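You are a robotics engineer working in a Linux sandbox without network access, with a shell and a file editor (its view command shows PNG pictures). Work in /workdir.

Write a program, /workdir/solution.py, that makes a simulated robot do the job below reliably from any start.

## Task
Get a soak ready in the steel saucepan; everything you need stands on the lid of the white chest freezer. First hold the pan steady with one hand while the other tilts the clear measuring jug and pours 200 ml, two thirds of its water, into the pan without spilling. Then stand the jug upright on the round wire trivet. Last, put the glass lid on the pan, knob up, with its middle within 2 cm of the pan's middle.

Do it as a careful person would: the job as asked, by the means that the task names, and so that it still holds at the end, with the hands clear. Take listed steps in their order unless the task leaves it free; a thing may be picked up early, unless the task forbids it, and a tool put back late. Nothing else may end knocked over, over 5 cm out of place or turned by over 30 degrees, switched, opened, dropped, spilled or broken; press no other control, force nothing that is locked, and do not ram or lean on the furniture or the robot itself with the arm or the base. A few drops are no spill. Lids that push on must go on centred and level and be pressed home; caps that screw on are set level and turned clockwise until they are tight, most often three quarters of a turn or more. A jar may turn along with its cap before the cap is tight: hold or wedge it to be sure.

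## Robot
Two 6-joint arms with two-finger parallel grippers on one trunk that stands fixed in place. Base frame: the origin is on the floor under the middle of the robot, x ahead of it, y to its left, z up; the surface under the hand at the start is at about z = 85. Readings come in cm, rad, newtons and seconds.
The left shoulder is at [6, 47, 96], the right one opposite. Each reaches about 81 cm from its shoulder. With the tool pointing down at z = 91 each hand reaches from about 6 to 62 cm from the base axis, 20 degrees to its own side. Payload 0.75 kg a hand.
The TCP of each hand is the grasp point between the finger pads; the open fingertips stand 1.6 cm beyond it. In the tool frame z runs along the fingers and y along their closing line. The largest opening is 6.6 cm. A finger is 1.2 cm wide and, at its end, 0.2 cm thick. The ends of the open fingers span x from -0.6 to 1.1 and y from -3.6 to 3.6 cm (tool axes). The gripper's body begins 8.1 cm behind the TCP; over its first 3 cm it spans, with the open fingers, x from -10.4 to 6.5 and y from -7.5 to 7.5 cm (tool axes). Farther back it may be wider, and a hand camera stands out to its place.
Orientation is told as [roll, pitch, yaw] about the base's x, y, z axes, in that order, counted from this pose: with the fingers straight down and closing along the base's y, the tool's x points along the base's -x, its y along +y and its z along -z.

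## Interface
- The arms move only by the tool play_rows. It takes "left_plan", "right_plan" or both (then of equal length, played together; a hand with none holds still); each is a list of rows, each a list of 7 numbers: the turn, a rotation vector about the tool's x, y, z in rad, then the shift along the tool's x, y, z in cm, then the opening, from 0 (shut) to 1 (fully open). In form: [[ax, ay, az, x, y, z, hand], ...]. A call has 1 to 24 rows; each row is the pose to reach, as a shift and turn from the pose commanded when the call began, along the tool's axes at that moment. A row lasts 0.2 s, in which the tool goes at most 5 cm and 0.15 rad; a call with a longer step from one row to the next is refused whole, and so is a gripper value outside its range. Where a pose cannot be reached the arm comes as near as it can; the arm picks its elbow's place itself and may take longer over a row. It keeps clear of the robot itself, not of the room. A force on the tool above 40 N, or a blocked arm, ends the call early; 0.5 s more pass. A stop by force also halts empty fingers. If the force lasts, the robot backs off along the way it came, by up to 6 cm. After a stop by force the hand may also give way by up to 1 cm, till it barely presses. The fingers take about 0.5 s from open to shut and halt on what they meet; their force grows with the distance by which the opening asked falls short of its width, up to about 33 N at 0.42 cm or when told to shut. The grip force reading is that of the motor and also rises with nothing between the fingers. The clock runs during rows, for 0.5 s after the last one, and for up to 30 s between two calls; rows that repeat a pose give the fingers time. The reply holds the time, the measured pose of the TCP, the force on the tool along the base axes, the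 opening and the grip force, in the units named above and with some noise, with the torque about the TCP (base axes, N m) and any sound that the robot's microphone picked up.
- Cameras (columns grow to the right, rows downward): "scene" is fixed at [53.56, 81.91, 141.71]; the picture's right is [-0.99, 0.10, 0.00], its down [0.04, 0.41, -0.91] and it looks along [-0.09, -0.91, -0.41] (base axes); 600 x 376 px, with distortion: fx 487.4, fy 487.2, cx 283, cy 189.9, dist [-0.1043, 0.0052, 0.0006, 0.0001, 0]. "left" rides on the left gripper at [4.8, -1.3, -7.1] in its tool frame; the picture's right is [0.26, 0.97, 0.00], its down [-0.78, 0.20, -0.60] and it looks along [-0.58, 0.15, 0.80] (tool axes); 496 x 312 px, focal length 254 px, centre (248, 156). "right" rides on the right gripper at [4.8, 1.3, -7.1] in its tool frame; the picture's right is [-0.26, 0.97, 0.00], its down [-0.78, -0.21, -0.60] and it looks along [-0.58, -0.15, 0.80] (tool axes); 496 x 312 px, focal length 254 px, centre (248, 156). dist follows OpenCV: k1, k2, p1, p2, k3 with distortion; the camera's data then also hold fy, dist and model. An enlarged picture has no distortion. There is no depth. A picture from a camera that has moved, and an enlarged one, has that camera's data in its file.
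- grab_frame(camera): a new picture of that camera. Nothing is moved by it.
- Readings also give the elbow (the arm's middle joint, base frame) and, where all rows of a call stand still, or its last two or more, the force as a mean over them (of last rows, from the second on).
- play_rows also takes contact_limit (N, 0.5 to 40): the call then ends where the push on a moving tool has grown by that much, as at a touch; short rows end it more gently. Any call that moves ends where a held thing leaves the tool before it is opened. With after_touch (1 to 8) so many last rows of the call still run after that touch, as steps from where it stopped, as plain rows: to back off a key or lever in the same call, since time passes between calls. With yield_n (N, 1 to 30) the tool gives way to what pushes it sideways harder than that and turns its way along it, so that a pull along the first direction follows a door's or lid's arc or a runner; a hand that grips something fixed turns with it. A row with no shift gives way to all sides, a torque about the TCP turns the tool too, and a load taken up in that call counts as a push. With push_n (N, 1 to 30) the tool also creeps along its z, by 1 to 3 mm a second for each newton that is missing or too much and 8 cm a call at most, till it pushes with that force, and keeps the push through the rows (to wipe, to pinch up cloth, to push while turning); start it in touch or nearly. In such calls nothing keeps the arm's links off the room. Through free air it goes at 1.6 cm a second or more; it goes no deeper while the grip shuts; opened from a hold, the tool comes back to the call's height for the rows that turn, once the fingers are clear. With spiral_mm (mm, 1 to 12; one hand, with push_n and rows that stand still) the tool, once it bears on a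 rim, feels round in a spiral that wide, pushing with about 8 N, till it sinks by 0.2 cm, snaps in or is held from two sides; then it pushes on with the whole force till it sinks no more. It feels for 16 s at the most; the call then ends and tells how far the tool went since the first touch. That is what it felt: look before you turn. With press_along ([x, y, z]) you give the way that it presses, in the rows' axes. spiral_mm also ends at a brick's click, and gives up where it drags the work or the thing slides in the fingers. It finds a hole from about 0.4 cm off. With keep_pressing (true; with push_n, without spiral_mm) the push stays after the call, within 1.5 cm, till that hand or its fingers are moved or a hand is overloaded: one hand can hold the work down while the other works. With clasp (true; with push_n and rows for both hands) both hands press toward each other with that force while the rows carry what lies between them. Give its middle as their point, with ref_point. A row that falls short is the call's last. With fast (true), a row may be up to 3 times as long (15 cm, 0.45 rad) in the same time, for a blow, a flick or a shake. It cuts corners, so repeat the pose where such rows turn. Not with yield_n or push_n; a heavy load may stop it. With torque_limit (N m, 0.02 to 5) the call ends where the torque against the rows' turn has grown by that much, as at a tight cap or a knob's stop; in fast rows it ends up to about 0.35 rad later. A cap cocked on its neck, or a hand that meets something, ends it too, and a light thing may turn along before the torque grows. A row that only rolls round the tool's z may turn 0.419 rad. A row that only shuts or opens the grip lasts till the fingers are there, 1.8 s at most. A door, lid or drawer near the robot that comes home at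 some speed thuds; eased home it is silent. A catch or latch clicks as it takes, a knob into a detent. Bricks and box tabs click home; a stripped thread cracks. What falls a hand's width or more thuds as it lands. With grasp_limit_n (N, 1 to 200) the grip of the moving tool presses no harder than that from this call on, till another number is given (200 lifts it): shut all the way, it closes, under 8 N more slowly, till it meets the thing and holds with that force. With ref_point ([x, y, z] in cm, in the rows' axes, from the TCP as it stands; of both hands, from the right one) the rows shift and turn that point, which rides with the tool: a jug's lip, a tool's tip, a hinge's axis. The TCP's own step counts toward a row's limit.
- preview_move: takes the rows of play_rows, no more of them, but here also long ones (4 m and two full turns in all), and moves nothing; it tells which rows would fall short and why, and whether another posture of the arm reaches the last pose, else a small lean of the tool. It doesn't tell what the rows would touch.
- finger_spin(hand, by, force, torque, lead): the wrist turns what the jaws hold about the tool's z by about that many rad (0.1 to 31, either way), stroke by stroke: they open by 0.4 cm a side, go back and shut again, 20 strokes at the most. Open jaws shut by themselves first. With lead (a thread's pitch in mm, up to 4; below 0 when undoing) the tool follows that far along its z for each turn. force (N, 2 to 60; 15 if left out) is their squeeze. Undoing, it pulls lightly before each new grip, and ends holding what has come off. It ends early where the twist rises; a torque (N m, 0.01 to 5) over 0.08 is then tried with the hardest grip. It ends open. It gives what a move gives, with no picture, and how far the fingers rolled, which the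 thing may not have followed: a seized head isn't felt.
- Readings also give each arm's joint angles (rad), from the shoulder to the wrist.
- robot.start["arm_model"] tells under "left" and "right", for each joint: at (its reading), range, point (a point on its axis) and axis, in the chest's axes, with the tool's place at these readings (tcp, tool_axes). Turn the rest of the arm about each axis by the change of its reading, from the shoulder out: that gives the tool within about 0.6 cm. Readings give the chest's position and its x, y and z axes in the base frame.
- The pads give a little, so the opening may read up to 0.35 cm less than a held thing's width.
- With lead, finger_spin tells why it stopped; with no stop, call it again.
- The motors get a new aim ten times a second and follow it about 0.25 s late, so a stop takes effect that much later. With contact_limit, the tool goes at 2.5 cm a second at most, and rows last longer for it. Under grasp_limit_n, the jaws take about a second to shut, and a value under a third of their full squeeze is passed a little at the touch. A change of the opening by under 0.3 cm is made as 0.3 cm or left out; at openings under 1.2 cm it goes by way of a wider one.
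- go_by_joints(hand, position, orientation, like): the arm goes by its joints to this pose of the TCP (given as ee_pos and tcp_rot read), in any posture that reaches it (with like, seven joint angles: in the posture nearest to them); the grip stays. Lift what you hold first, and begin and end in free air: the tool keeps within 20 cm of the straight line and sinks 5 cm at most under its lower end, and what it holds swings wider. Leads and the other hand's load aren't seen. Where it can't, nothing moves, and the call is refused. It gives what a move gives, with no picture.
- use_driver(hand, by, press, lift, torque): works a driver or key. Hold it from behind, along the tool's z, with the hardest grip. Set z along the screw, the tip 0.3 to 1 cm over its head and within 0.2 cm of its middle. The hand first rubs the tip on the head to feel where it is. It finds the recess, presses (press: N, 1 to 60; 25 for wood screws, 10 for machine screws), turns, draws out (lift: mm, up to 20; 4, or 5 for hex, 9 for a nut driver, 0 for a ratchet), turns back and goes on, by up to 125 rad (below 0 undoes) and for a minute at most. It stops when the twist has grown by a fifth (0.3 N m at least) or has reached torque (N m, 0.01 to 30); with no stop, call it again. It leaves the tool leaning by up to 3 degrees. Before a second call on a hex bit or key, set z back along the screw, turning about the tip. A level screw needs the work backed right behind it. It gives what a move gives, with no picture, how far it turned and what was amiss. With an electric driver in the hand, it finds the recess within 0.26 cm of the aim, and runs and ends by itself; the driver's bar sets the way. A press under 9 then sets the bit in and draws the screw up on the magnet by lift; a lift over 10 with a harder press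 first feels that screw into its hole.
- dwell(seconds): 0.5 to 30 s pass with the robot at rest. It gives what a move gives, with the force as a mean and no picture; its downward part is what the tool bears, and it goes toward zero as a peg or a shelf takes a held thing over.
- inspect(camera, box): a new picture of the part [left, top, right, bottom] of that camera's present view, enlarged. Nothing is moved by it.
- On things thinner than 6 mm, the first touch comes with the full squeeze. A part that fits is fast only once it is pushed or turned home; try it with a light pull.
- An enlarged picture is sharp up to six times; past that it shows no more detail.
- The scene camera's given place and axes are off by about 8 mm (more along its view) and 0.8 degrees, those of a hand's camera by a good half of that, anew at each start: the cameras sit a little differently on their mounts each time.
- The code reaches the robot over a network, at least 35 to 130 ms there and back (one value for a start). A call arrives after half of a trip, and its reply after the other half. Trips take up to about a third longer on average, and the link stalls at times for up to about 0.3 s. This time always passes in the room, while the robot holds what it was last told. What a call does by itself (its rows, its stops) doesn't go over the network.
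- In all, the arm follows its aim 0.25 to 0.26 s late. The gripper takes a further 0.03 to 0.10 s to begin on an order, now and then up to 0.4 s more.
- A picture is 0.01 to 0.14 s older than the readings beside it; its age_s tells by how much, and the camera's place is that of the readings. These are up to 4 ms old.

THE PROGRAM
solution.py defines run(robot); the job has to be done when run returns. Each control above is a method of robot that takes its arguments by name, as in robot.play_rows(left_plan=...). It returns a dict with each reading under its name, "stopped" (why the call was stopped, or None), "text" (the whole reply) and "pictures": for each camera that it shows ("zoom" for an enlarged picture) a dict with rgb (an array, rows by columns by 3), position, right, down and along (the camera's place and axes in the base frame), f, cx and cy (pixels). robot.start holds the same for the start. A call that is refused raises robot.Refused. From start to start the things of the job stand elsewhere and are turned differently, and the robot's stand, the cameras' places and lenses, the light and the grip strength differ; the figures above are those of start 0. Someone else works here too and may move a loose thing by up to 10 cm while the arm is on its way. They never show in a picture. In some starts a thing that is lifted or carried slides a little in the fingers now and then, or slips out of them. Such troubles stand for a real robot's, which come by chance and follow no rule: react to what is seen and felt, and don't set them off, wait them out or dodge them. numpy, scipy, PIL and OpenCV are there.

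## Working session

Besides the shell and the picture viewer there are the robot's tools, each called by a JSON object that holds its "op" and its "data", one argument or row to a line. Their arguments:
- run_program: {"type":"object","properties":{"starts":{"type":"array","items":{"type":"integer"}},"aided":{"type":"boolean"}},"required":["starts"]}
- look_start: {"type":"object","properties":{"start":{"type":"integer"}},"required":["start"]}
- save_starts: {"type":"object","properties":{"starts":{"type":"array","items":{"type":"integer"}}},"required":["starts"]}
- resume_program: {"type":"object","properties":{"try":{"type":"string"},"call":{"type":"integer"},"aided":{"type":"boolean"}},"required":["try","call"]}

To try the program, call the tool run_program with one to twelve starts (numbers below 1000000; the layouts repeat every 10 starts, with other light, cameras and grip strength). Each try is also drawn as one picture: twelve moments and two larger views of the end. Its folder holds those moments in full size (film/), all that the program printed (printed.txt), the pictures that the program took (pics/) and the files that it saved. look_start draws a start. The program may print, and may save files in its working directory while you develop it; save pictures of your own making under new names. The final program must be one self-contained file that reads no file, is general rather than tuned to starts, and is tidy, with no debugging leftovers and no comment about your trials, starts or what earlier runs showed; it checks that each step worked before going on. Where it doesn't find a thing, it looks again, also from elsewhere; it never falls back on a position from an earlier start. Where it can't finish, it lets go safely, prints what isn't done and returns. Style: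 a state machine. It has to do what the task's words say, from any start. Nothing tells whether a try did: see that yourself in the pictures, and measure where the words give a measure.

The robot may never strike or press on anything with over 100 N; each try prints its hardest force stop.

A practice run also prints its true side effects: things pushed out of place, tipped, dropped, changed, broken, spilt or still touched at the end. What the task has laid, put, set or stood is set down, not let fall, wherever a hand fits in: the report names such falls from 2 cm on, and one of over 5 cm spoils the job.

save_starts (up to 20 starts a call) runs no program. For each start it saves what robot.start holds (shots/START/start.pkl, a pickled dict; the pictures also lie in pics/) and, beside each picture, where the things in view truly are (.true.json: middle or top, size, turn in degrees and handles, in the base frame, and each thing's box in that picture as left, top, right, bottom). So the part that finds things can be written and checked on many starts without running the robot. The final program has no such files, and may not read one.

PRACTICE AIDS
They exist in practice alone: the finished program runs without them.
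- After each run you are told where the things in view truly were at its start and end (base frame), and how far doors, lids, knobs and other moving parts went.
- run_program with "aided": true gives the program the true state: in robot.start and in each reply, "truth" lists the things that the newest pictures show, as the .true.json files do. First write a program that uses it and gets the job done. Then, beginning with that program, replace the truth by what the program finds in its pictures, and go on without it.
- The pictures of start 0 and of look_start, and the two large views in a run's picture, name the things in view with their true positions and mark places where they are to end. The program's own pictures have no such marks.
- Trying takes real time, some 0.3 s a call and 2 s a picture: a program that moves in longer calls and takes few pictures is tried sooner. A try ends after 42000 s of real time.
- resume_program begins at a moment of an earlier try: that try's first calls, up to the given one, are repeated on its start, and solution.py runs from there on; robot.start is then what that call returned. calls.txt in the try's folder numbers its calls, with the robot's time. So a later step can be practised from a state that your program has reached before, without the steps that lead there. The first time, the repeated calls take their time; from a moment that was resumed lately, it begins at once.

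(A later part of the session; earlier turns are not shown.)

```bash
cd /workdir; cat build.sh; wc -l src/*; cat /tmp/edit1.py | head -30; cat src/10_head* src/20_shapes*
```

```text
#!/bin/bash
# build.sh            -> final program;  build.sh dev "python statements" -> with logging hooks
cd /workdir; cat src/*.py > solution.py
if [ "$1" = dev ]; then python3 - "$2" <<'P'
import sys
open('/workdir/solution.py','a').write(open('/workdir/dev/hooks.py').read().replace('#DEVFLAGS',sys.argv[1]))
P
fi
python3 -c "import ast;ast.parse(open('/workdir/solution.py').read())" && wc -l solution.py
   95 src/10_head.py
  175 src/20_shapes.py
   91 src/25_kinematics.py
  251 src/30_vision.py
   50 src/35_pouring.py
  171 src/40_arm.py
  120 src/50_looking.py
  590 src/60_job.py
 1543 total
import re
def sub(f,a,b,n=1):
    s=open('/workdir/src/'+f).read();assert s.count(a)>=1,(f,a[:60]);assert n==0 or s.count(a)==n,(f,a[:60],s.count(a));open('/workdir/src/'+f,'w').write(s.replace(a,b))
def between(f,a,b,new):
    s=open('/workdir/src/'+f).read();i=s.index(a);j=s.index(b,i) if b else len(s);open('/workdir/src/'+f,'w').write(s[:i]+new+s[j:])
"""Pour 200 ml from the measuring jug into the saucepan, stand the jug on the trivet, put the lid on.

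Lengths are in cm, volumes in ml and angles in rad unless they are named degrees. Things are
found by fitting their outlines to pictures: the scene camera tells roughly where they are and
how the held jug leans, and a hand's own camera guides it the rest of the way.
"""

import itertools
import math
from collections import Counter, namedtuple
from enum import Enum, auto
from functools import partial

import cv2
import numpy as np
from scipy.spatial.transform import Rotation

DEG = math.pi / 180
UP, LEVEL = np.array([0.0, 0.0, 1.0]), np.array([1.0, 1.0, 0.0])
TABLE = 85.0


# ---------------------------------------------------------------- geometry

Pose = namedtuple("Pose", "p R")


def turn(vector):
    return Rotation.from_rotvec(vector).as_matrix()


def turn_of(R):
    return Rotation.from_matrix(R).as_rotvec()


def rot_y(angle):
    return turn([0, angle, 0])


def rot_z(angle):
    return turn([0, 0, angle])


def toward(heading):
    return np.array([math.cos(heading), math.sin(heading), 0.0])


def heading_of(vector):
    return math.atan2(vector[1], vector[0])


def wrap(angle):
    return (angle + math.pi) % (2 * math.pi) - math.pi


def unit(v):
    return v / (np.linalg.norm(v, axis=-1, keepdims=True) + 1e-12)


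def apart(a, b):
    """Horizontal distance."""
    return math.hypot(a[0] - b[0], a[1] - b[1])


def compose(a, b):
    return Pose(a.p + a.R @ b.p, a.R @ b.R)


def relative(a, b):
    """Pose b in the frame of pose a."""
    return Pose(a.R.T @ (b.p - a.p), a.R.T @ b.R)


def shifted(pose, by):
    return Pose(pose.p + by, pose.R)


def backed(tool, by):
    return shifted(tool, -by * tool.R[:, 2])


def standing(place, heading=0.0, z=TABLE):
    return Pose(np.array([place[0], place[1], z]), rot_z(heading))


def levelling(R):
    """The smallest turn that sets the z axis of R upright."""
    axis = np.cross(R[:, 2], UP)
    return turn(unit(axis) * math.atan2(np.linalg.norm(axis), R[2, 2]))


def tilt_of(R):
    return math.acos(np.clip(R[2, 2], -1, 1))


# ---------------------------------------------------------------- the things' outlines
# Each thing has its origin under the middle of its round body. The jug's x axis runs to
# its spout and the pan's to its handle. An outline is a list of strokes as seen from `eye`.

EDGE, DARK, WATER = range(3)            # any edge; dark inside; water inside
Stroke = namedtuple("Stroke", "points kind weight")

JUG_HEIGHT, JUG_FLOOR, JUG_BAR = 14.45, 0.35, 9.55
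LIP = np.array([7.1, 0.0, JUG_HEIGHT])
FULL_LEVEL = 4.2
PAN_RIM, PAN_HEIGHT = 8.86, 9.25
LID_RIM, KNOB_HEIGHT, LID_SEAT = 9.0, 5.12, 8.6
TRIVET_RIM, TRIVET_HEIGHT = 11.5, 1.5


def circle(radius, z, angles):
    return np.stack([radius * np.cos(angles), radius * np.sin(angles), z + 0 * angles], -1)


def around(count):
    return np.linspace(0, 2 * math.pi, count + 1)


def drum(radius, low, high):
    return np.concatenate([circle(radius, z, around(16)) for z in (low, high)])


def near_side(eye, radius, count):
    """Angles of the part of an upright round wall that faces the eye."""
    half = math.acos(min(1.0, radius / max(math.hypot(eye[0], eye[1]), 1e-6)))
    return heading_of(eye) + np.linspace(-half, half, count + 1)


def flanks(eye, low, high, count, kind=EDGE):
    """The two side lines of a cone between (radius, z) low and high."""
    slope = (high[0] - low[0]) / (high[1] - low[1])
    cosine = (low[0] + slope * (eye[2] - low[1])) / max(math.hypot(eye[0], eye[1]), 1e-6)
    if abs(cosine) > 0.95:
        return []
    radius, z = np.linspace(low, high, count + 1).T
    return [Stroke(circle(radius, z, heading_of(eye) + side * math.acos(cosine) + 0 * z)[::side], kind, 1.0)
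            for side in (1, -1)]


def bar_sides(eye, middle, wide, thick):
    """The two side lines of a bar of oval section that lies in the plane y = 0."""
    along = unit(np.gradient(middle, axis=0))
    across, face = np.array([0.0, 1.0, 0.0]), np.cross(along, [0.0, 1.0, 0.0])
    out = unit(np.cross(along, middle - eye))
    a, b = wide * out[:, 1], thick * np.sum(out * face, -1)
    offset = ((wide * a)[:, None] * across + (thick * b)[:, None] * face) / np.hypot(a, b)[:, None]
    return [Stroke(middle + side * offset, EDGE, 1.0) for side in (1, -1)]


def jug_radius(z):
    return 4.98 + 0.0705 * z


def water_radius(level):
    return jug_radius(level) - 0.18


def volume_at(level):
    low, high = water_radius(JUG_FLOOR), water_radius(level)
    return math.pi * (level - JUG_FLOOR) * (low * low + low * high + high * high) / 3


def level_of(volume):
    levels = np.linspace(JUG_FLOOR, JUG_HEIGHT, 30)
    return float(np.interp(volume, volume_at(levels), levels))


def jug_body(eye):
    front = near_side(eye, 5.0, 20) if eye[2] > 0 else around(40)
    return (flanks(eye, (jug_radius(0.5), 0.5), (jug_radius(12.8), 12.8), 20)
            + [Stroke(circle(4.87, 0.05, front), EDGE, 0.4), Stroke(circle(4.9, JUG_FLOOR, front), EDGE, 0.7)])


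def jug_water(eye, level):
    if level is None or eye[2] < level + 2:
        return []
    surface = circle(water_radius(level), level, around(36))
    return [Stroke(surface, WATER, 1.0), Stroke(surface, EDGE, 0.5)]


def round_jug(eye, level=FULL_LEVEL):
    """What is the same from all sides of the standing jug."""
    return jug_body(eye) + jug_water(eye, level) + [Stroke(circle(5.94, JUG_HEIGHT, around(40)), EDGE, 0.7)]


def jug_handle(eye):
    arc = np.linspace(0, math.pi / 2, 6)
    x = np.r_[np.linspace(6.0, 7.8, 4)[:-1], 7.8 + 1.8 * np.sin(arc), np.linspace(9.6, 9.35, 13)[1:]]
    z = np.r_[[13.23] * 3, 11.43 + 1.8 * np.cos(arc), np.linspace(11.43, 3.6, 13)[1:]]
    return bar_sides(eye, np.stack([-x, 0 * x, z], -1), 1.16, 0.54)


def jug(eye, level=FULL_LEVEL):
    angles = around(64) - math.pi
    spout = 1.1 * np.sin(np.clip(1 - np.abs(angles) / 0.52, 0, 1) * math.pi / 2) ** 2
    marks = [Stroke(circle(jug_radius(z), z, np.linspace(1.17, 1.48 - 0.14 * (i % 2), 4 - i % 2)), EDGE, 0.7)
             for i, z in enumerate([6.63, 8.07, 9.44, 10.8, 12.06])]
    rim = Stroke(circle(5.94 + spout, JUG_HEIGHT, angles), EDGE, 1.0)
    return jug_body(eye) + [rim] + jug_handle(eye) + marks + jug_water(eye, level)


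def round_pan(eye):
    front = heading_of(eye)
    return [Stroke(circle(PAN_RIM, PAN_HEIGHT, front + np.linspace(1.1, 5.18, 37)), EDGE, 1.0),
            Stroke(circle(8.73, 9.15, front + np.linspace(-1.1, 1.1, 21)), EDGE, 1.0),
            Stroke(circle(8.39, 8.6, front + np.linspace(1.7, 4.58, 22)), DARK, 0.7),
            Stroke(circle(8.31, 0.0, near_side(eye, 8.31, 20)), EDGE, 0.7)] + flanks(eye, (8.49, 1.2), (8.49, 8.0), 8)


def pan(eye):
    knots = [10.0, 11.5, 13.5, 16.0, 19.0, 22.0, 24.5]
    x = np.linspace(knots[0], knots[-1], 21)
    z = np.interp(x, knots, [7.45, 7.98, 8.25, 8.1, 8.17, 8.56, 9.0])
    wide = np.interp(x, knots, [0.95, 0.82, 0.87, 1.0, 1.13, 1.26, 1.24])
    return round_pan(eye) + bar_sides(eye, np.stack([x, 0 * x, z], -1), wide, 0.6 * wide)


def lid_band(eye):
    """The lid's steel band, with the flange that shows under its far side."""
    front = heading_of(eye)
    return [Stroke(circle(LID_RIM, 0.98, around(48)), EDGE, 1.0),
            Stroke(circle(8.2, 1.29, front + np.linspace(-1.9, 1.9, 27)), EDGE, 0.8),
            Stroke(circle(8.1, -0.05, front + np.linspace(2.04, 4.24, 17)), EDGE, 1.0)]


def knob(eye):
    sight = unit(eye - KNOB_HEIGHT * UP)
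    side = unit(np.cross(UP, sight))
    angles = around(36)[:, None]
    squash = math.sqrt(max(abs(sight[2]), 0.05))
    out = unit(np.cos(angles) * squash * side + np.sin(angles) * np.cross(sight, side))
    head = KNOB_HEIGHT * UP + 1.4 * unit(out * LEVEL) + 0.65 * out
    stem = flanks(eye, (1.17, 3.05), (0.94, 3.75), 3, DARK) if sight[2] < 0.5 else []
    return stem + [Stroke(head, DARK, 1.0)]


def lid(eye):
    return knob(eye) + lid_band(eye)


def round_trivet(eye):
    return [Stroke(circle(TRIVET_RIM, 1.27, around(80)), EDGE, 1.0)]


def trivet(eye):
    ends = [(math.sqrt(TRIVET_RIM ** 2 - y ** 2) - 0.7, y) for y in np.arange(-9.0, 9.1, 3.0)]
    return round_trivet(eye) + [Stroke(np.linspace([-x, y, 1.37], [x, y, 1.37], 9), EDGE, 1.0) for x, y in ends]


def finger_edges(gap, back):
    """The inner and the outer edge of the finger on the +y side, `back` cm from its tip."""
    back = np.asarray(back, float)[:, None]
    return ([0.0, gap / 2, 1.56] + back * [-0.335, 0.086, -1],
            [0.94, gap / 2 + 0.29, 1.56] + back * [0.214, 0.403, -1])


def fingers(gap):
    """The fingers as their own camera sees them, in the tool's frame."""
    inner, outer = finger_edges(gap, np.linspace(0, 4.2, 15))
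    tip = np.linspace(outer[0] - [0, 0.29, 0], inner[0], 7)
    return [Stroke((edge * [1, side, 1])[::side], DARK, 1.0) for edge in (outer[::-1], tip, inner) for side in (1, -1)]


def finger_bodies(gap):
    """Convex bodies that cover the fingers, in the tool's frame."""
    blade = np.concatenate(finger_edges(gap, [0, 6.5]))
    root = np.array([[x, gap / 2 + y, z] for x in (-2.0, 2.0) for y in (0.6, 3.4) for z in (-3.3, -5.5)])
    return [body * [1, side, 1] for body in (blade, root) for side in (1, -1)]
```

```bash
cd /workdir; cat src/60_job*
```

```text
# ---------------------------------------------------------------- grasps, in each thing's own frame

JUG_HOLD = Pose(np.array([-JUG_BAR, -0.8, 10.0]), pointing(-90 * DEG, 10 * DEG))
JUG_SIDESTEP = np.array([-0.5, 0.0, 0.0])       # leaves the inner finger room beside the jug's wall
JUG_LOOK = Pose(np.array([-3.0, 0.0, 7.0]) - pointing(-90 * DEG, 35 * DEG) @ (28 * SIGHT + LENS["right"]),
                pointing(-90 * DEG, 35 * DEG))
NUDGE_SPOT = np.array([-8.7, 2.5, 12.9])        # beside the top of the handle, for an anticlockwise turn
NUDGING_PART = np.array([0.35, 0.0, -0.6])      # of the shut fingers, in the tool's frame
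SWIVEL, LONGEST_STROKE = np.array([2.0, 0.0, 0.0]), 70 * DEG
PAN_HOLD = Pose(np.array([21.5, 0.0, 8.4]), pointing(math.pi, 60 * DEG))
KNOB_GRIP, LID_HOVER, LID_ASKEW = KNOB_HEIGHT + 0.15, 4.0, 9 * DEG
GRIPPER_BALLS = np.array([[0, y, -8, 2.3] for y in range(-6, 7, 3)] + [[5.4, -1.4, -8.1, 1.5]]
                         + [[0, 0, -back, 3.0] for back in range(11, 24, 3)])      # middle and radius
TAKING_HEADING, PLACING_HEADING = 38 * DEG, 48 * DEG       # of the spout, from the right arm's bearing


def gripper_room(tool, pan_place):
    """The room between the left gripper's body and the pan."""
    x, y, z = (tool.p + GRIPPER_BALLS[:, :3] @ tool.R.T - pan_place.p).T
    return np.min(np.hypot(np.maximum(np.hypot(x, y) - PAN_RIM, 0), np.maximum(z - PAN_HEIGHT, 0)) - GRIPPER_BALLS[:, 3])


def plan_knob_hold(place, pan_place, joints):
    """The grasp of the lid's knob that is best within reach and clear of the pan, and its margin in cm."""
    plans, heading = [], bearing("left", place.p) - heading_of(place.R[:, 0])
    for dip, aside in itertools.product(range(20, 76, 5), range(-45, 46, 15)):
        hold = Pose(KNOB_GRIP * UP, pointing(heading + aside * DEG, dip * DEG))
        path = [compose(place, backed(hold, by)) for by in (12, 9, 6, 3, 0)]
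        easy = ease("left", path[::2], joints)
        if easy > 0.1:
            margin = min(2.5, *(gripper_room(tool, pan_place) for tool in path)) - 4 * max(0.45 - easy, 0.0)
            lifted = shifted(path[-1], PAN_HEIGHT * UP)
            flaws = 0.1 * apart(drawn_in("left", lifted).p, lifted.p) + 0.006 * abs(aside) + 0.003 * abs(dip - 45)
            plans.append((margin - flaws, hold, margin))
    if not plans:
        raise Setback("the lid is out of reach")
    return max(plans, key=lambda plan: plan[0])[1:]


def swung_to(place, R, joints):
    """The left hand at a place, turned about the upright so that its wrist stays bent."""
    straight = bearing("left", place) - heading_of(R[:, 2])
    options = [Pose(place, rot_z(straight - degrees * DEG) @ R) for degrees in (0, 15, 30, 45)]
    return max(options, key=lambda option: min(0.8, ease("left", [option, shifted(option, -6 * UP)], joints)))


def hook_room(jug_pose, pan_place):
    """The room between the jug's handle and the pan."""
    x, y, _ = relative(pan_place, compose(jug_pose, JUG_HOLD)).p
    return min(math.hypot(x, y) - PAN_RIM, math.hypot(x - np.clip(x, 0, 25), y) - 1.3) - 1.3


def swivelled(place, angle):
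    """Where the standing jug gets to when its handle is pushed round."""
    return compose(place, Pose(SWIVEL - rot_z(angle) @ SWIVEL, rot_z(angle)))


def way_round(place, swing, pan_place):
    """The turn itself, or the long way round if that keeps the jug's handle better clear of the pan."""
    def rating(way):
        return min(2.0, *(hook_room(swivelled(place, t * way), pan_place)
                          for t in np.linspace(0, 1, 13)[1:])) - 0.3 * abs(way)

    return max(swing, swing - math.copysign(2 * math.pi, swing), key=rating)


def plan_nudge(place, angle, arms):
    """The arm that best pushes the jug's handle round by an angle, and its path in the jug's frame."""
    contact = NUDGE_SPOT * [1, math.copysign(1, angle), 1]
    spots = [contact * [1, 1.6, 1]] + [SWIVEL + rot_z(t * angle) @ (contact - SWIVEL) for t in np.linspace(0, 1, 4)[1:]]
    plans = []
    for arm, lean in itertools.product(arms, range(0, 31, 5)):
        R = place.R.T @ pointing(bearing(arm.side, place.p), (90 - lean) * DEG)
        path = [Pose(spot - R @ NUDGING_PART, R) for spot in spots]
        over_rim = max(0.0, *(unit(spot * LEVEL) @ R[:, 2] for spot in spots))
        easy = ease(arm.side, [compose(place, tool) for tool in [backed(path[0], 7)] + path], arm.joints)
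        if easy > 0.1:
            plans.append((over_rim + 0.2 * lean * DEG + 5 * max(0.4 - easy, 0.0), arm, path))
    if not plans:
        raise Setback("neither arm can turn the jug where it stands")
    return min(plans, key=lambda plan: plan[0])[1:]


def plan_pour(pan_place, joints):
    """How easy the pour is for the right arm, and the heading of the spout that makes it easiest."""
    def rating(heading):
        return ease("right", [compose(pouring(pan_place, heading, degrees), JUG_HOLD)
                              for degrees in range(0, 81, 10)], joints)

    return max((rating(heading), heading) for heading in bearing("right", pan_place.p) + np.arange(40, 73, 4) * DEG)


def least_pull(pan_place, rating, enough):
    """The shortest pull of the pan along its handle, if any, after which its place rates well enough."""
    lengths = np.arange(0.0, max(pan_place.p[0] - TABLE_CORNERS[0][0] - PAN_RIM, 1.0), 2.0)
    return max(lengths[:, None] * pan_place.R[:, 0], key=lambda pull: min(enough, rating(shifted(pan_place, pull))))


class Carry:
    """How the jug sits in the right hand, and by how much that hand's readings are off."""

    def __init__(self, tool, place):
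        self.R, self.bias = tool.R.T @ place.R, np.zeros(3)

    def jug_at(self, tool):
        R = tool.R @ self.R
        return Pose(tool.p + self.bias - R @ JUG_HOLD.p, R)

    def tool_for(self, pose):
        return Pose(pose.p + pose.R @ JUG_HOLD.p - self.bias, pose.R @ self.R.T)

    def correct(self, tool, fit, sight):
        """Take over a fit, but trust the readings more along the camera's line of sight."""
        self.R = tool.R.T @ fit.R
        miss = fit.p + fit.R @ JUG_HOLD.p - tool.p
        self.bias = miss - 0.7 * sight * (miss @ sight)


# ---------------------------------------------------------------- the job

class State(Enum):
    SURVEY = auto()
    TURN_JUG = auto()
    HOLD_PAN = auto()
    TAKE_JUG = auto()
    POUR = auto()
    MEASURE = auto()
    PLACE_JUG = auto()
    CHECK_JUG = auto()
    TAKE_LID = auto()
    MAKE_ROOM = auto()
    PLACE_LID = auto()
    RETURN_PAN = auto()
    CHECK_LID = auto()
    FINISH = auto()
    GIVE_UP = auto()
    END = auto()


MOST_VISITS = 10
AFTER_SETBACK = {State.POUR: State.MEASURE, State.TAKE_JUG: State.TURN_JUG, State.GIVE_UP: State.END,
                 State.FINISH: State.END}


class Job:
    """Each state is the method of its name, which returns the next state or raises Setback."""

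    def __init__(self, robot):
        self.robot = robot
        self.left, self.right = Arm(robot, "left"), Arm(robot, "right")
        self.pan = Thing("pan", round_pan, pan, (7, 0, 6), size=16, distance=38, dip=65, sure=(0.5, 0.52),
                         bulk=drum(PAN_RIM, 0, PAN_HEIGHT))
        self.lid = Thing("lid", lid, lid, (0, 0, 2.5), size=8, distance=34, dip=70, sure=(0.4, 0.5),
                         bulk=drum(LID_RIM, 0, 1.5))
        self.jug = Thing("jug", round_jug, jug, (0, 0, 7.5), size=11, distance=27, dip=90, sure=(0.38, 0.38))
        self.trivet = Thing("trivet", round_trivet, trivet, (0, 0, 1), size=9, distance=38, dip=70, sure=(0.43, 0.5))
        self.scene = Scene(robot, (self.left, self.right), (self.pan, self.lid))
        self.fill = self.volume = STATED_FILL
        self.carry = self.pour_heading = self.last_pour = self.pan_seen = None
        self.pan_pull, self.tilt_error, self.pours = np.zeros(3), -WRIST_GIVE, 0
        self.visits, self.setbacks, self.state = Counter(), Counter(), State.SURVEY
        self.undone = ["pouring the water", "standing the jug on the trivet", "putting the lid on"]

    def run(self):
        while self.state is not State.END:
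            self.visits[self.state] += 1
            if self.visits[self.state] > MOST_VISITS:
                self.state = State.GIVE_UP
            try:
                self.state = getattr(self, self.state.name.lower())()
            except Setback as setback:
                print(f"{self.state.name}: {setback}")
                self.setbacks[self.state] += 1
                self.recover()
                self.state = AFTER_SETBACK.get(self.state, self.state)
        print("Not done: " + ", ".join(self.undone) + "." if self.undone else "Done.")

    def recover(self):
        """Right the jug if it is held, and take empty hands out of the way."""
        for arm in (self.right, self.left):
            for step in (partial(self.check_grips, arm), partial(self.make_safe, arm)):
                try:
                    step()
                except Setback as setback:
                    print(f"Recovering: {setback}")

    def make_safe(self, arm):
        if arm.load is self.jug:
            self.straighten_jug()
        elif arm.load is None and not arm.parked:
            arm.withdraw(0.0 if self.state is State.TURN_JUG else 0.6 if arm is self.right else 1.0)
            arm.park()

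    def check_grips(self, *arms):
        reply = self.robot.dwell(seconds=0.5)
        for arm in arms:
            arm.check_grip(reply)

    @property
    def poured(self):
        return "pouring the water" not in self.undone

    # ------------------------------------------------------------ looking

    def locate(self, thing, arm):
        """Find a thing with a hand's camera, which stays on it. Gives its fit in that arm's readings."""
        thing.place = thing.place and self.resting(thing, thing.place)
        self.scene.find(thing)
        fit = thing.place and self.look(thing, arm, thing.place.p, thing.middle_at(thing.place))
        if fit:
            return fit
        other = self.left if arm is self.right else self.right
        if not other.load:
            other.park()
        for spot in sorted(SEARCH_SPOTS, key=partial(apart, (thing.place or arm.pose).p)):
            fit = self.look(thing, arm, spot, spot + 5 * UP)
            if fit:
                return fit
        raise Setback(f"the {thing.name} is nowhere to be seen")

    def look(self, thing, arm, spot, middle):
        """Look for a thing near one spot. Gives its fit, or None."""
        tool = viewpoint(arm.side, middle, thing.distance, thing.dip)
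        if not tool:
            return None
        try:
            arm.travel(tool)
        except NoWay:
            return None
        arm.open(1.0)
        fit = search(arm.view(), thing, spot)
        if fit:
            thing.clarity = fit.score
            self.note(thing, arm, fit)
        return fit

    def resting(self, thing, pose):
        """The pose of a thing that stands upright on what is under it."""
        under, radius, height = {self.jug: (self.trivet, TRIVET_RIM, TRIVET_HEIGHT),
                                 self.lid: (self.pan, PAN_RIM, LID_SEAT)}.get(thing, (thing, 0.0, 0.0))
        raised = under.place and apart(pose.p, under.place.p) < radius
        return standing(pose.p, heading_of(pose.R[:, 0]), TABLE + height if raised else TABLE)

    def note(self, thing, arm, fit):
        """Keep a hand's fit as the thing's place. Only the lid on the pan may truly lean."""
        thing.place = Pose(fit.p, fit.R) if thing is self.lid and on_pan(fit) else self.resting(thing, arm.levelled(fit))

    def close_in(self, arm, thing, stations, hold, shut=False):
        """Bring the hand to a hold, looking again from each station on the way."""
        seen = thing.place
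        arm.travel(compose(seen, stations[0]))
        for station in stations:
            arm.reach(compose(seen, station), passes=2, within=0.4)
            fit = track(arm.view(), thing, seen, max(0.22, 0.5 * thing.clarity))
            if not fit and self.setbacks[self.state] < 2:
                raise Setback(f"the {thing.name} does not show where it was")
            seen = fit or seen
        if shut:
            arm.open(0.0)
        if self.scene.shows_moved(thing):
            raise Setback(f"the {thing.name} has been moved")
        if np.linalg.norm(compose(seen, stations[-1]).p - arm.pose.p) > 0.7:
            arm.reach(compose(seen, stations[-1]), 1.0, passes=2, within=0.3)
        arm.reach(compose(seen, hold), 1.0)
        self.note(thing, arm, seen)
        self.scene.compare(thing)

    def sight_jug(self):
        """Correct the held jug's pose by the scene camera. Gives the view and the fit, or None."""
        self.right.check_grip(self.right.reply)
        guess = shifted(self.carry.jug_at(self.right.pose), self.scene.error)
        view = self.scene.zoom(self.jug, self.jug.middle_at(guess), 10.5)
        fit = fit_near(view, partial(jug, level=None), guess, spread_of(1.3, 1.3, 3, 3))
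        if fit.seen < 0.22 or fit.score < (0.27 if fit.seen > 0.35 else 0.5):
            return None
        self.carry.correct(self.right.pose, shifted(fit, -self.scene.error), unit(fit.p - view.eye))
        return view, fit

    def set_volume(self, volume):
        self.volume = volume
        self.jug.body, self.jug.shape = (partial(shape, level=level_of(volume)) for shape in (round_jug, jug))

    # ------------------------------------------------------------ handling the pan

    def grip_pan(self):
        if self.left.load is not self.pan:
            self.locate(self.pan, self.left)
            self.close_in(self.left, self.pan, [backed(PAN_HOLD, by) for by in (13, 5.5)], PAN_HOLD)
            self.left.grip(self.pan, (1.2, 3.2), force=15)

    def slide_pan(self, by):
        if by.any():
            self.left.reach(shifted(self.left.pose, by), 1.0)
            self.pan.place, self.pan_pull = shifted(self.pan.place, by), self.pan_pull + by
            self.scene.sighted["pan"] = shifted(self.pan.place, self.scene.error)

    def let_go_of_pan(self, put_back=True):
        if self.left.load is self.pan:
            if put_back:
                self.slide_pan(-self.pan_pull)
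            self.left.withdraw(1.0)
            self.left.park()

    # ------------------------------------------------------------ carrying the jug

    def carry_jug(self, goal):
        """Carry the upright jug to a pose, keeping it away from the pan."""
        now, middle = self.carry.jug_at(self.right.pose), self.pan.place.p
        start = heading_of(now.R[:, 0])
        swing, poses = wrap(heading_of(goal.R[:, 0]) - start), []
        for t in np.linspace(0, 1, 2 + int(apart(now.p, goal.p) / 5))[1:-1]:
            p = now.p + t * (goal.p - now.p)
            p = p + max(0.0, 19 - apart(p, middle)) * toward(heading_of(p - middle))
            poses.append(Pose(p, rot_z(start + t * swing)))
        self.right.sweep([self.carry.tool_for(pose) for pose in poses + [goal]], 2.0)

    def tilted_tool(self, degrees):
        return self.carry.tool_for(pouring(self.pan.place, self.pour_heading, degrees))

    def jug_tilt(self):
        return tilt_of(self.carry.jug_at(self.right.pose).R) / DEG

    def straighten_jug(self):
        if self.pour_heading is not None and self.jug_tilt() > 15:
            self.right.sweep([self.tilted_tool(degrees) for degrees in np.linspace(self.jug_tilt(), 0, 6)[1:]])

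    def over_trivet(self, height, heading=PLACING_HEADING):
        place = self.trivet.place.p
        return standing(place, bearing("right", place) + heading, TABLE + TRIVET_HEIGHT + height)

    # ------------------------------------------------------------ the states

    def survey(self):
        self.left.park()
        for thing, arm in ((self.pan, self.left), (self.lid, self.left), (self.jug, self.right),
                           (self.trivet, self.right)):
            if not self.scene.find(thing):
                self.locate(thing, arm)
                arm.park()
        fit = self.scene.sighted.get("jug")
        if fit:
            level, clarity = water_level(self.scene.zoom(self.jug, self.jug.middle_at(fit), 10.5), fit)
            if clarity > 0.4 and volume_at(level) > ASKED:
                self.fill = volume_at(level)
        self.set_volume(self.fill)
        return State.TURN_JUG

    def turn_jug(self):
        """Look at the jug, and swivel it a stroke with shut fingers if the right hand cannot get at its handle."""
        self.locate(self.jug, self.right)
        place = self.jug.place
        swing = wrap(bearing("right", place.p) + TAKING_HEADING - heading_of(place.R[:, 0]))
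        if abs(swing) < 20 * DEG:
            return State.TAKE_JUG if self.poured or self.left.load else State.HOLD_PAN
        self.let_go_of_pan()
        swing = way_round(place, swing, self.pan.place)
        stroke = swing / math.ceil(abs(swing) / LONGEST_STROKE)
        arm, path = plan_nudge(place, stroke, (self.right, self.left))
        if arm is self.left:
            self.right.park()
            self.locate(self.jug, arm)
            if apart(self.jug.place.p, place.p) > 3.0:
                raise Setback("the jug has been moved")
        self.close_in(arm, self.jug, [backed(path[0], 7)], path[0], shut=True)
        start, place = arm.pose, self.jug.place
        for tool in path[1:]:
            arm.reach(shifted(start, place.R @ (tool.p - path[0].p)), 0.7, passes=1)
        self.jug.place = swivelled(place, stroke)
        arm.glide([shifted(arm.aim, 1.5 * unit(place.R @ (path[-2].p - path[-1].p)))], 0.8)
        arm.withdraw(0.0)
        if arm is self.left:
            arm.park()
        return State.TURN_JUG

    def hold_pan(self):
        self.grip_pan()
        self.slide_pan(least_pull(self.pan.place, lambda place: plan_pour(place, self.right.joints)[0], 0.35))
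        return State.POUR if self.right.load else State.TAKE_JUG

    def take_jug(self):
        arm, hold = self.right, shifted(JUG_HOLD, JUG_SIDESTEP)
        arm.open(0.65)
        self.close_in(arm, self.jug, [JUG_LOOK, backed(hold, 10), backed(hold, 5)], hold)
        arm.grip(self.jug, (0.2, 1.7), -self.jug.place.R @ JUG_SIDESTEP, force=15)
        self.carry = Carry(arm.pose, self.jug.place)
        arm.reach(self.carry.tool_for(shifted(self.jug.place, 4 * UP)), 0.8, passes=2, within=0.5)
        self.sight_jug()
        return State.PLACE_JUG if self.poured else State.MEASURE if self.pours else State.POUR

    def pour(self):
        arm = self.right
        if not arm.load:
            return State.TURN_JUG
        if not self.left.load:
            return State.HOLD_PAN
        self.pour_heading = plan_pour(self.pan.place, arm.joints)[1]
        ready = ready_tilt(self.volume)
        self.carry_jug(pouring(self.pan.place, self.pour_heading, 0))
        self.sight_jug()
        arm.sweep([self.tilted_tool(degrees) for degrees in np.linspace(0, ready - 12, 5)], 2.0)
        for degrees in (ready - 6, ready):
            arm.sweep([self.tilted_tool(degrees)], 1.0)
            self.sight_jug()
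        self.left.check_grip(arm.reply)

        wanted = self.fill - (ASKED + self.fill * 2 / 3) / 2
        top = top_tilt(self.volume, wanted, ready) + self.tilt_error
        tilts = pour_tilts(ready, top)
        ramp = int(np.argmax(tilts)) + 1
        before, self.last_pour, self.pours = self.volume, None, self.pours + 1
        sag = Pose(arm.aim.p - arm.pose.p, arm.aim.R @ arm.pose.R.T)

        def aims(some):
            return [Pose(tool.p + sag.p, sag.R @ tool.R) for tool in map(self.tilted_tool, some)]

        arm.play(aims(tilts[:ramp]))
        shortfall = np.clip(top - self.jug_tilt(), -3, 3)
        arm.play(aims(tilts[ramp + 3:] + shortfall * (tilts[ramp + 3:] - ready) / (top - ready)))
        self.last_pour = before, ready, top
        self.set_volume(wanted)
        self.straighten_jug()
        return State.MEASURE

    def measure(self):
        """Read the water that is left, and pour again if too little has gone."""
        if not self.right.load:
            return State.TURN_JUG
        if not self.pours:
            return State.POUR
        for pose in (self.over_trivet(4.0), self.over_trivet(4.0, 25 * DEG), shifted(self.jug.place, 5 * UP)):
            self.carry_jug(pose)
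            self.check_grips(self.right)
            sighting = self.sight_jug()
            level, clarity = water_level(*sighting) if sighting else (0, 0)
            if clarity > 0.35:
                self.set_volume(volume_at(level))
                print(f"Poured {self.fill - self.volume:.0f} ml, by the water left in the jug.")
                break
        else:
            print(f"Poured {self.fill - self.volume:.0f} ml, going by the tilt; the water level does not show.")
        if self.fill - self.volume < ASKED - SHORT_MEASURE and self.pours < 3:
            if self.last_pour:
                before, ready, top = self.last_pour
                self.tilt_error = float(np.clip(top - top_tilt(before, self.volume, ready), -3, 6))
            return State.POUR
        self.undone.remove("pouring the water")
        return State.PLACE_JUG

    def place_jug(self):
        arm = self.right
        if not arm.load:
            return State.TURN_JUG
        for _ in range(3):
            self.scene.find(self.trivet)
            self.carry_jug(self.over_trivet(3.0))
            self.sight_jug()
            arm.reach(self.carry.tool_for(self.over_trivet(3.0)), 1.0, passes=2, within=0.4)
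            if not self.scene.shows_moved(self.trivet):
                break
        arm.set_down(3.0)
        self.jug.place = self.over_trivet(0.0)
        arm.withdraw(0.5)
        return State.CHECK_JUG

    def check_jug(self):
        if not self.scene.find(self.trivet) and not self.setbacks[self.state]:
            self.locate(self.trivet, self.right)
        self.locate(self.jug, self.right)
        self.right.park()
        if apart(self.jug.place.p, self.trivet.place.p) > 5.5:
            print("The jug is not wholly on the trivet.")
            return State.TURN_JUG
        self.undone.remove("standing the jug on the trivet")
        return State.TAKE_LID

    def take_lid(self):
        arm = self.left
        self.let_go_of_pan()
        self.scene.shows_moved(self.pan)
        self.locate(self.lid, arm)
        hold, margin = plan_knob_hold(self.lid.place, self.pan.place, arm.joints)
        if margin < 1.0 and not on_pan(self.lid.place) and not self.visits[State.MAKE_ROOM]:
            return State.MAKE_ROOM
        self.close_in(arm, self.lid, [backed(hold, by) for by in (13, 6)], hold)
        arm.grip(self.lid, (2.5, 4.7))
        return State.PLACE_LID

    def make_room(self):
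        """Draw the pan back for a while, as it is in the way of the hand that takes the lid."""
        self.grip_pan()
        self.slide_pan(least_pull(self.pan.place,
                                  lambda place: plan_knob_hold(self.lid.place, place, self.left.joints)[1], 2.3))
        self.let_go_of_pan(put_back=False)
        return State.TAKE_LID

    def sight_lid(self):
        """The held lid's pose from its seat on the pan, as the right hand sees both, or None."""
        self.left.check_grip(self.left.reply)
        view, seen = self.right.view(), self.pan_seen
        if polish(view, pan, seen, seen, spread_of(0.3, 0.3, 0.5, 1)).score < 0.55 * seen.score:
            moved = search(view, self.pan, self.pan.place.p)
            if moved and apart(moved.p, seen.p) > 2:
                self.note(self.pan, self.right, moved)
                raise Setback("the pan has been moved")
        held, level = self.left.load_pose(), levelling(seen.R)
        guess = Pose(seen.p + level.T @ (held.p - self.pan.place.p), level.T @ held.R)
        fit = fit_near(view, lid_band, guess, spread_of(1.5, 1.2, 5, 0.1), 15000)
        return Pose(level @ (fit.p - seen.p) - LID_SEAT * UP, level @ fit.R) if fit.score > 0.4 else None

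    def hover_lid(self):
        """Bring the lid over the pan's middle, level and a little above its seat."""
        arm = self.left
        over = self.pan.place.p + (LID_SEAT + KNOB_GRIP + LID_HOVER + 2.0) * UP
        arm.reach(arm.above(arm.pose, over[2]), 1.2, passes=2, within=0.8)
        over = swung_to(over, levelling(arm.load_pose().R) @ arm.pose.R, arm.joints)
        arm.reach(over, passes=2, within=0.5)
        goal = shifted(over, -2.0 * UP)
        for _ in range(4):
            seen = self.sight_lid()
            if seen:
                askew = tilt_of(seen.R) > LID_ASKEW
                if seen.p[2] < LID_HOVER + 1.0 and apart(seen.p, UP) < 0.35 and not askew:
                    return
                level = levelling(seen.R) if askew else np.eye(3)
                offset = seen.p + KNOB_GRIP * (seen.R - level @ seen.R)[:, 2]
                goal = Pose(arm.pose.p - offset + LID_HOVER * UP, level @ goal.R)
                arm.load_in_hand = relative(arm.pose, Pose(arm.pose.p - KNOB_GRIP * seen.R[:, 2], seen.R))
            arm.reach(goal, 1.0)

    def place_lid(self):
        arm = self.left
        if not arm.load:
            return State.TAKE_LID
        self.pan_seen = self.locate(self.pan, self.right)
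        self.hover_lid()
        arm.set_down(LID_HOVER - 0.5)
        self.lid.place = shifted(self.pan.place, LID_SEAT * UP)
        arm.withdraw(1.0)
        arm.park()
        return State.CHECK_LID

    def check_lid(self):
        if self.right.parked:
            self.pan_seen = Pose(self.locate(self.pan, self.right).p, self.pan_seen.R)
            self.lid.place = shifted(self.pan.place, LID_SEAT * UP)
        view = self.right.view()
        seen = fit_near(view, pan, self.pan_seen, spread_of(0.7, 0.4, 0.7, 2), 3000)
        seat = shifted(seen, LID_SEAT * seen.R[:, 2])
        fit = fit_near(view, lid, seat, spread_of(1.5, 0.8, 5, 0.1), 15000)
        if fit.score < 0.3 or self.lid.mistaken(view, fit):
            print("The lid does not show on the pan.")
            return State.TAKE_LID
        on_seat = relative(seat, fit)
        offset, lean = apart(on_seat.p, UP), tilt_of(on_seat.R)
        print(f"The lid is {offset:.1f} cm from the pan's middle and leans by {lean / DEG:.0f} degrees.")
        if offset > 1.2 or abs(on_seat.p[2]) > 1.5 or lean > LID_ASKEW:
            return State.TAKE_LID
        if self.pan_pull.any():
            return State.RETURN_PAN
        self.undone.remove("putting the lid on")
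        return State.FINISH

    def return_pan(self):
        self.right.park()
        self.grip_pan()
        self.let_go_of_pan()
        return State.CHECK_LID

    def finish(self):
        self.right.park()
        return State.END

    def give_up(self):
        """Set down whatever is held, let go and clear the hands."""
        if self.right.load:
            self.straighten_jug()
            self.carry_jug(self.over_trivet(3.0))
            self.right.set_down(3.0)
        self.right.withdraw(0.5)
        if self.left.load is self.lid:
            self.left.reach(self.left.above(self.left.pose, TABLE + 19), 1.2, passes=1)
            self.left.reach(Pose(self.lid.place.p + (KNOB_GRIP + 3.0) * UP, self.left.pose.R), 1.2)
            self.left.set_down(3.0)
        self.let_go_of_pan()
        self.left.withdraw(1.0)
        return State.END


def run(robot):
    Job(robot).run()
```

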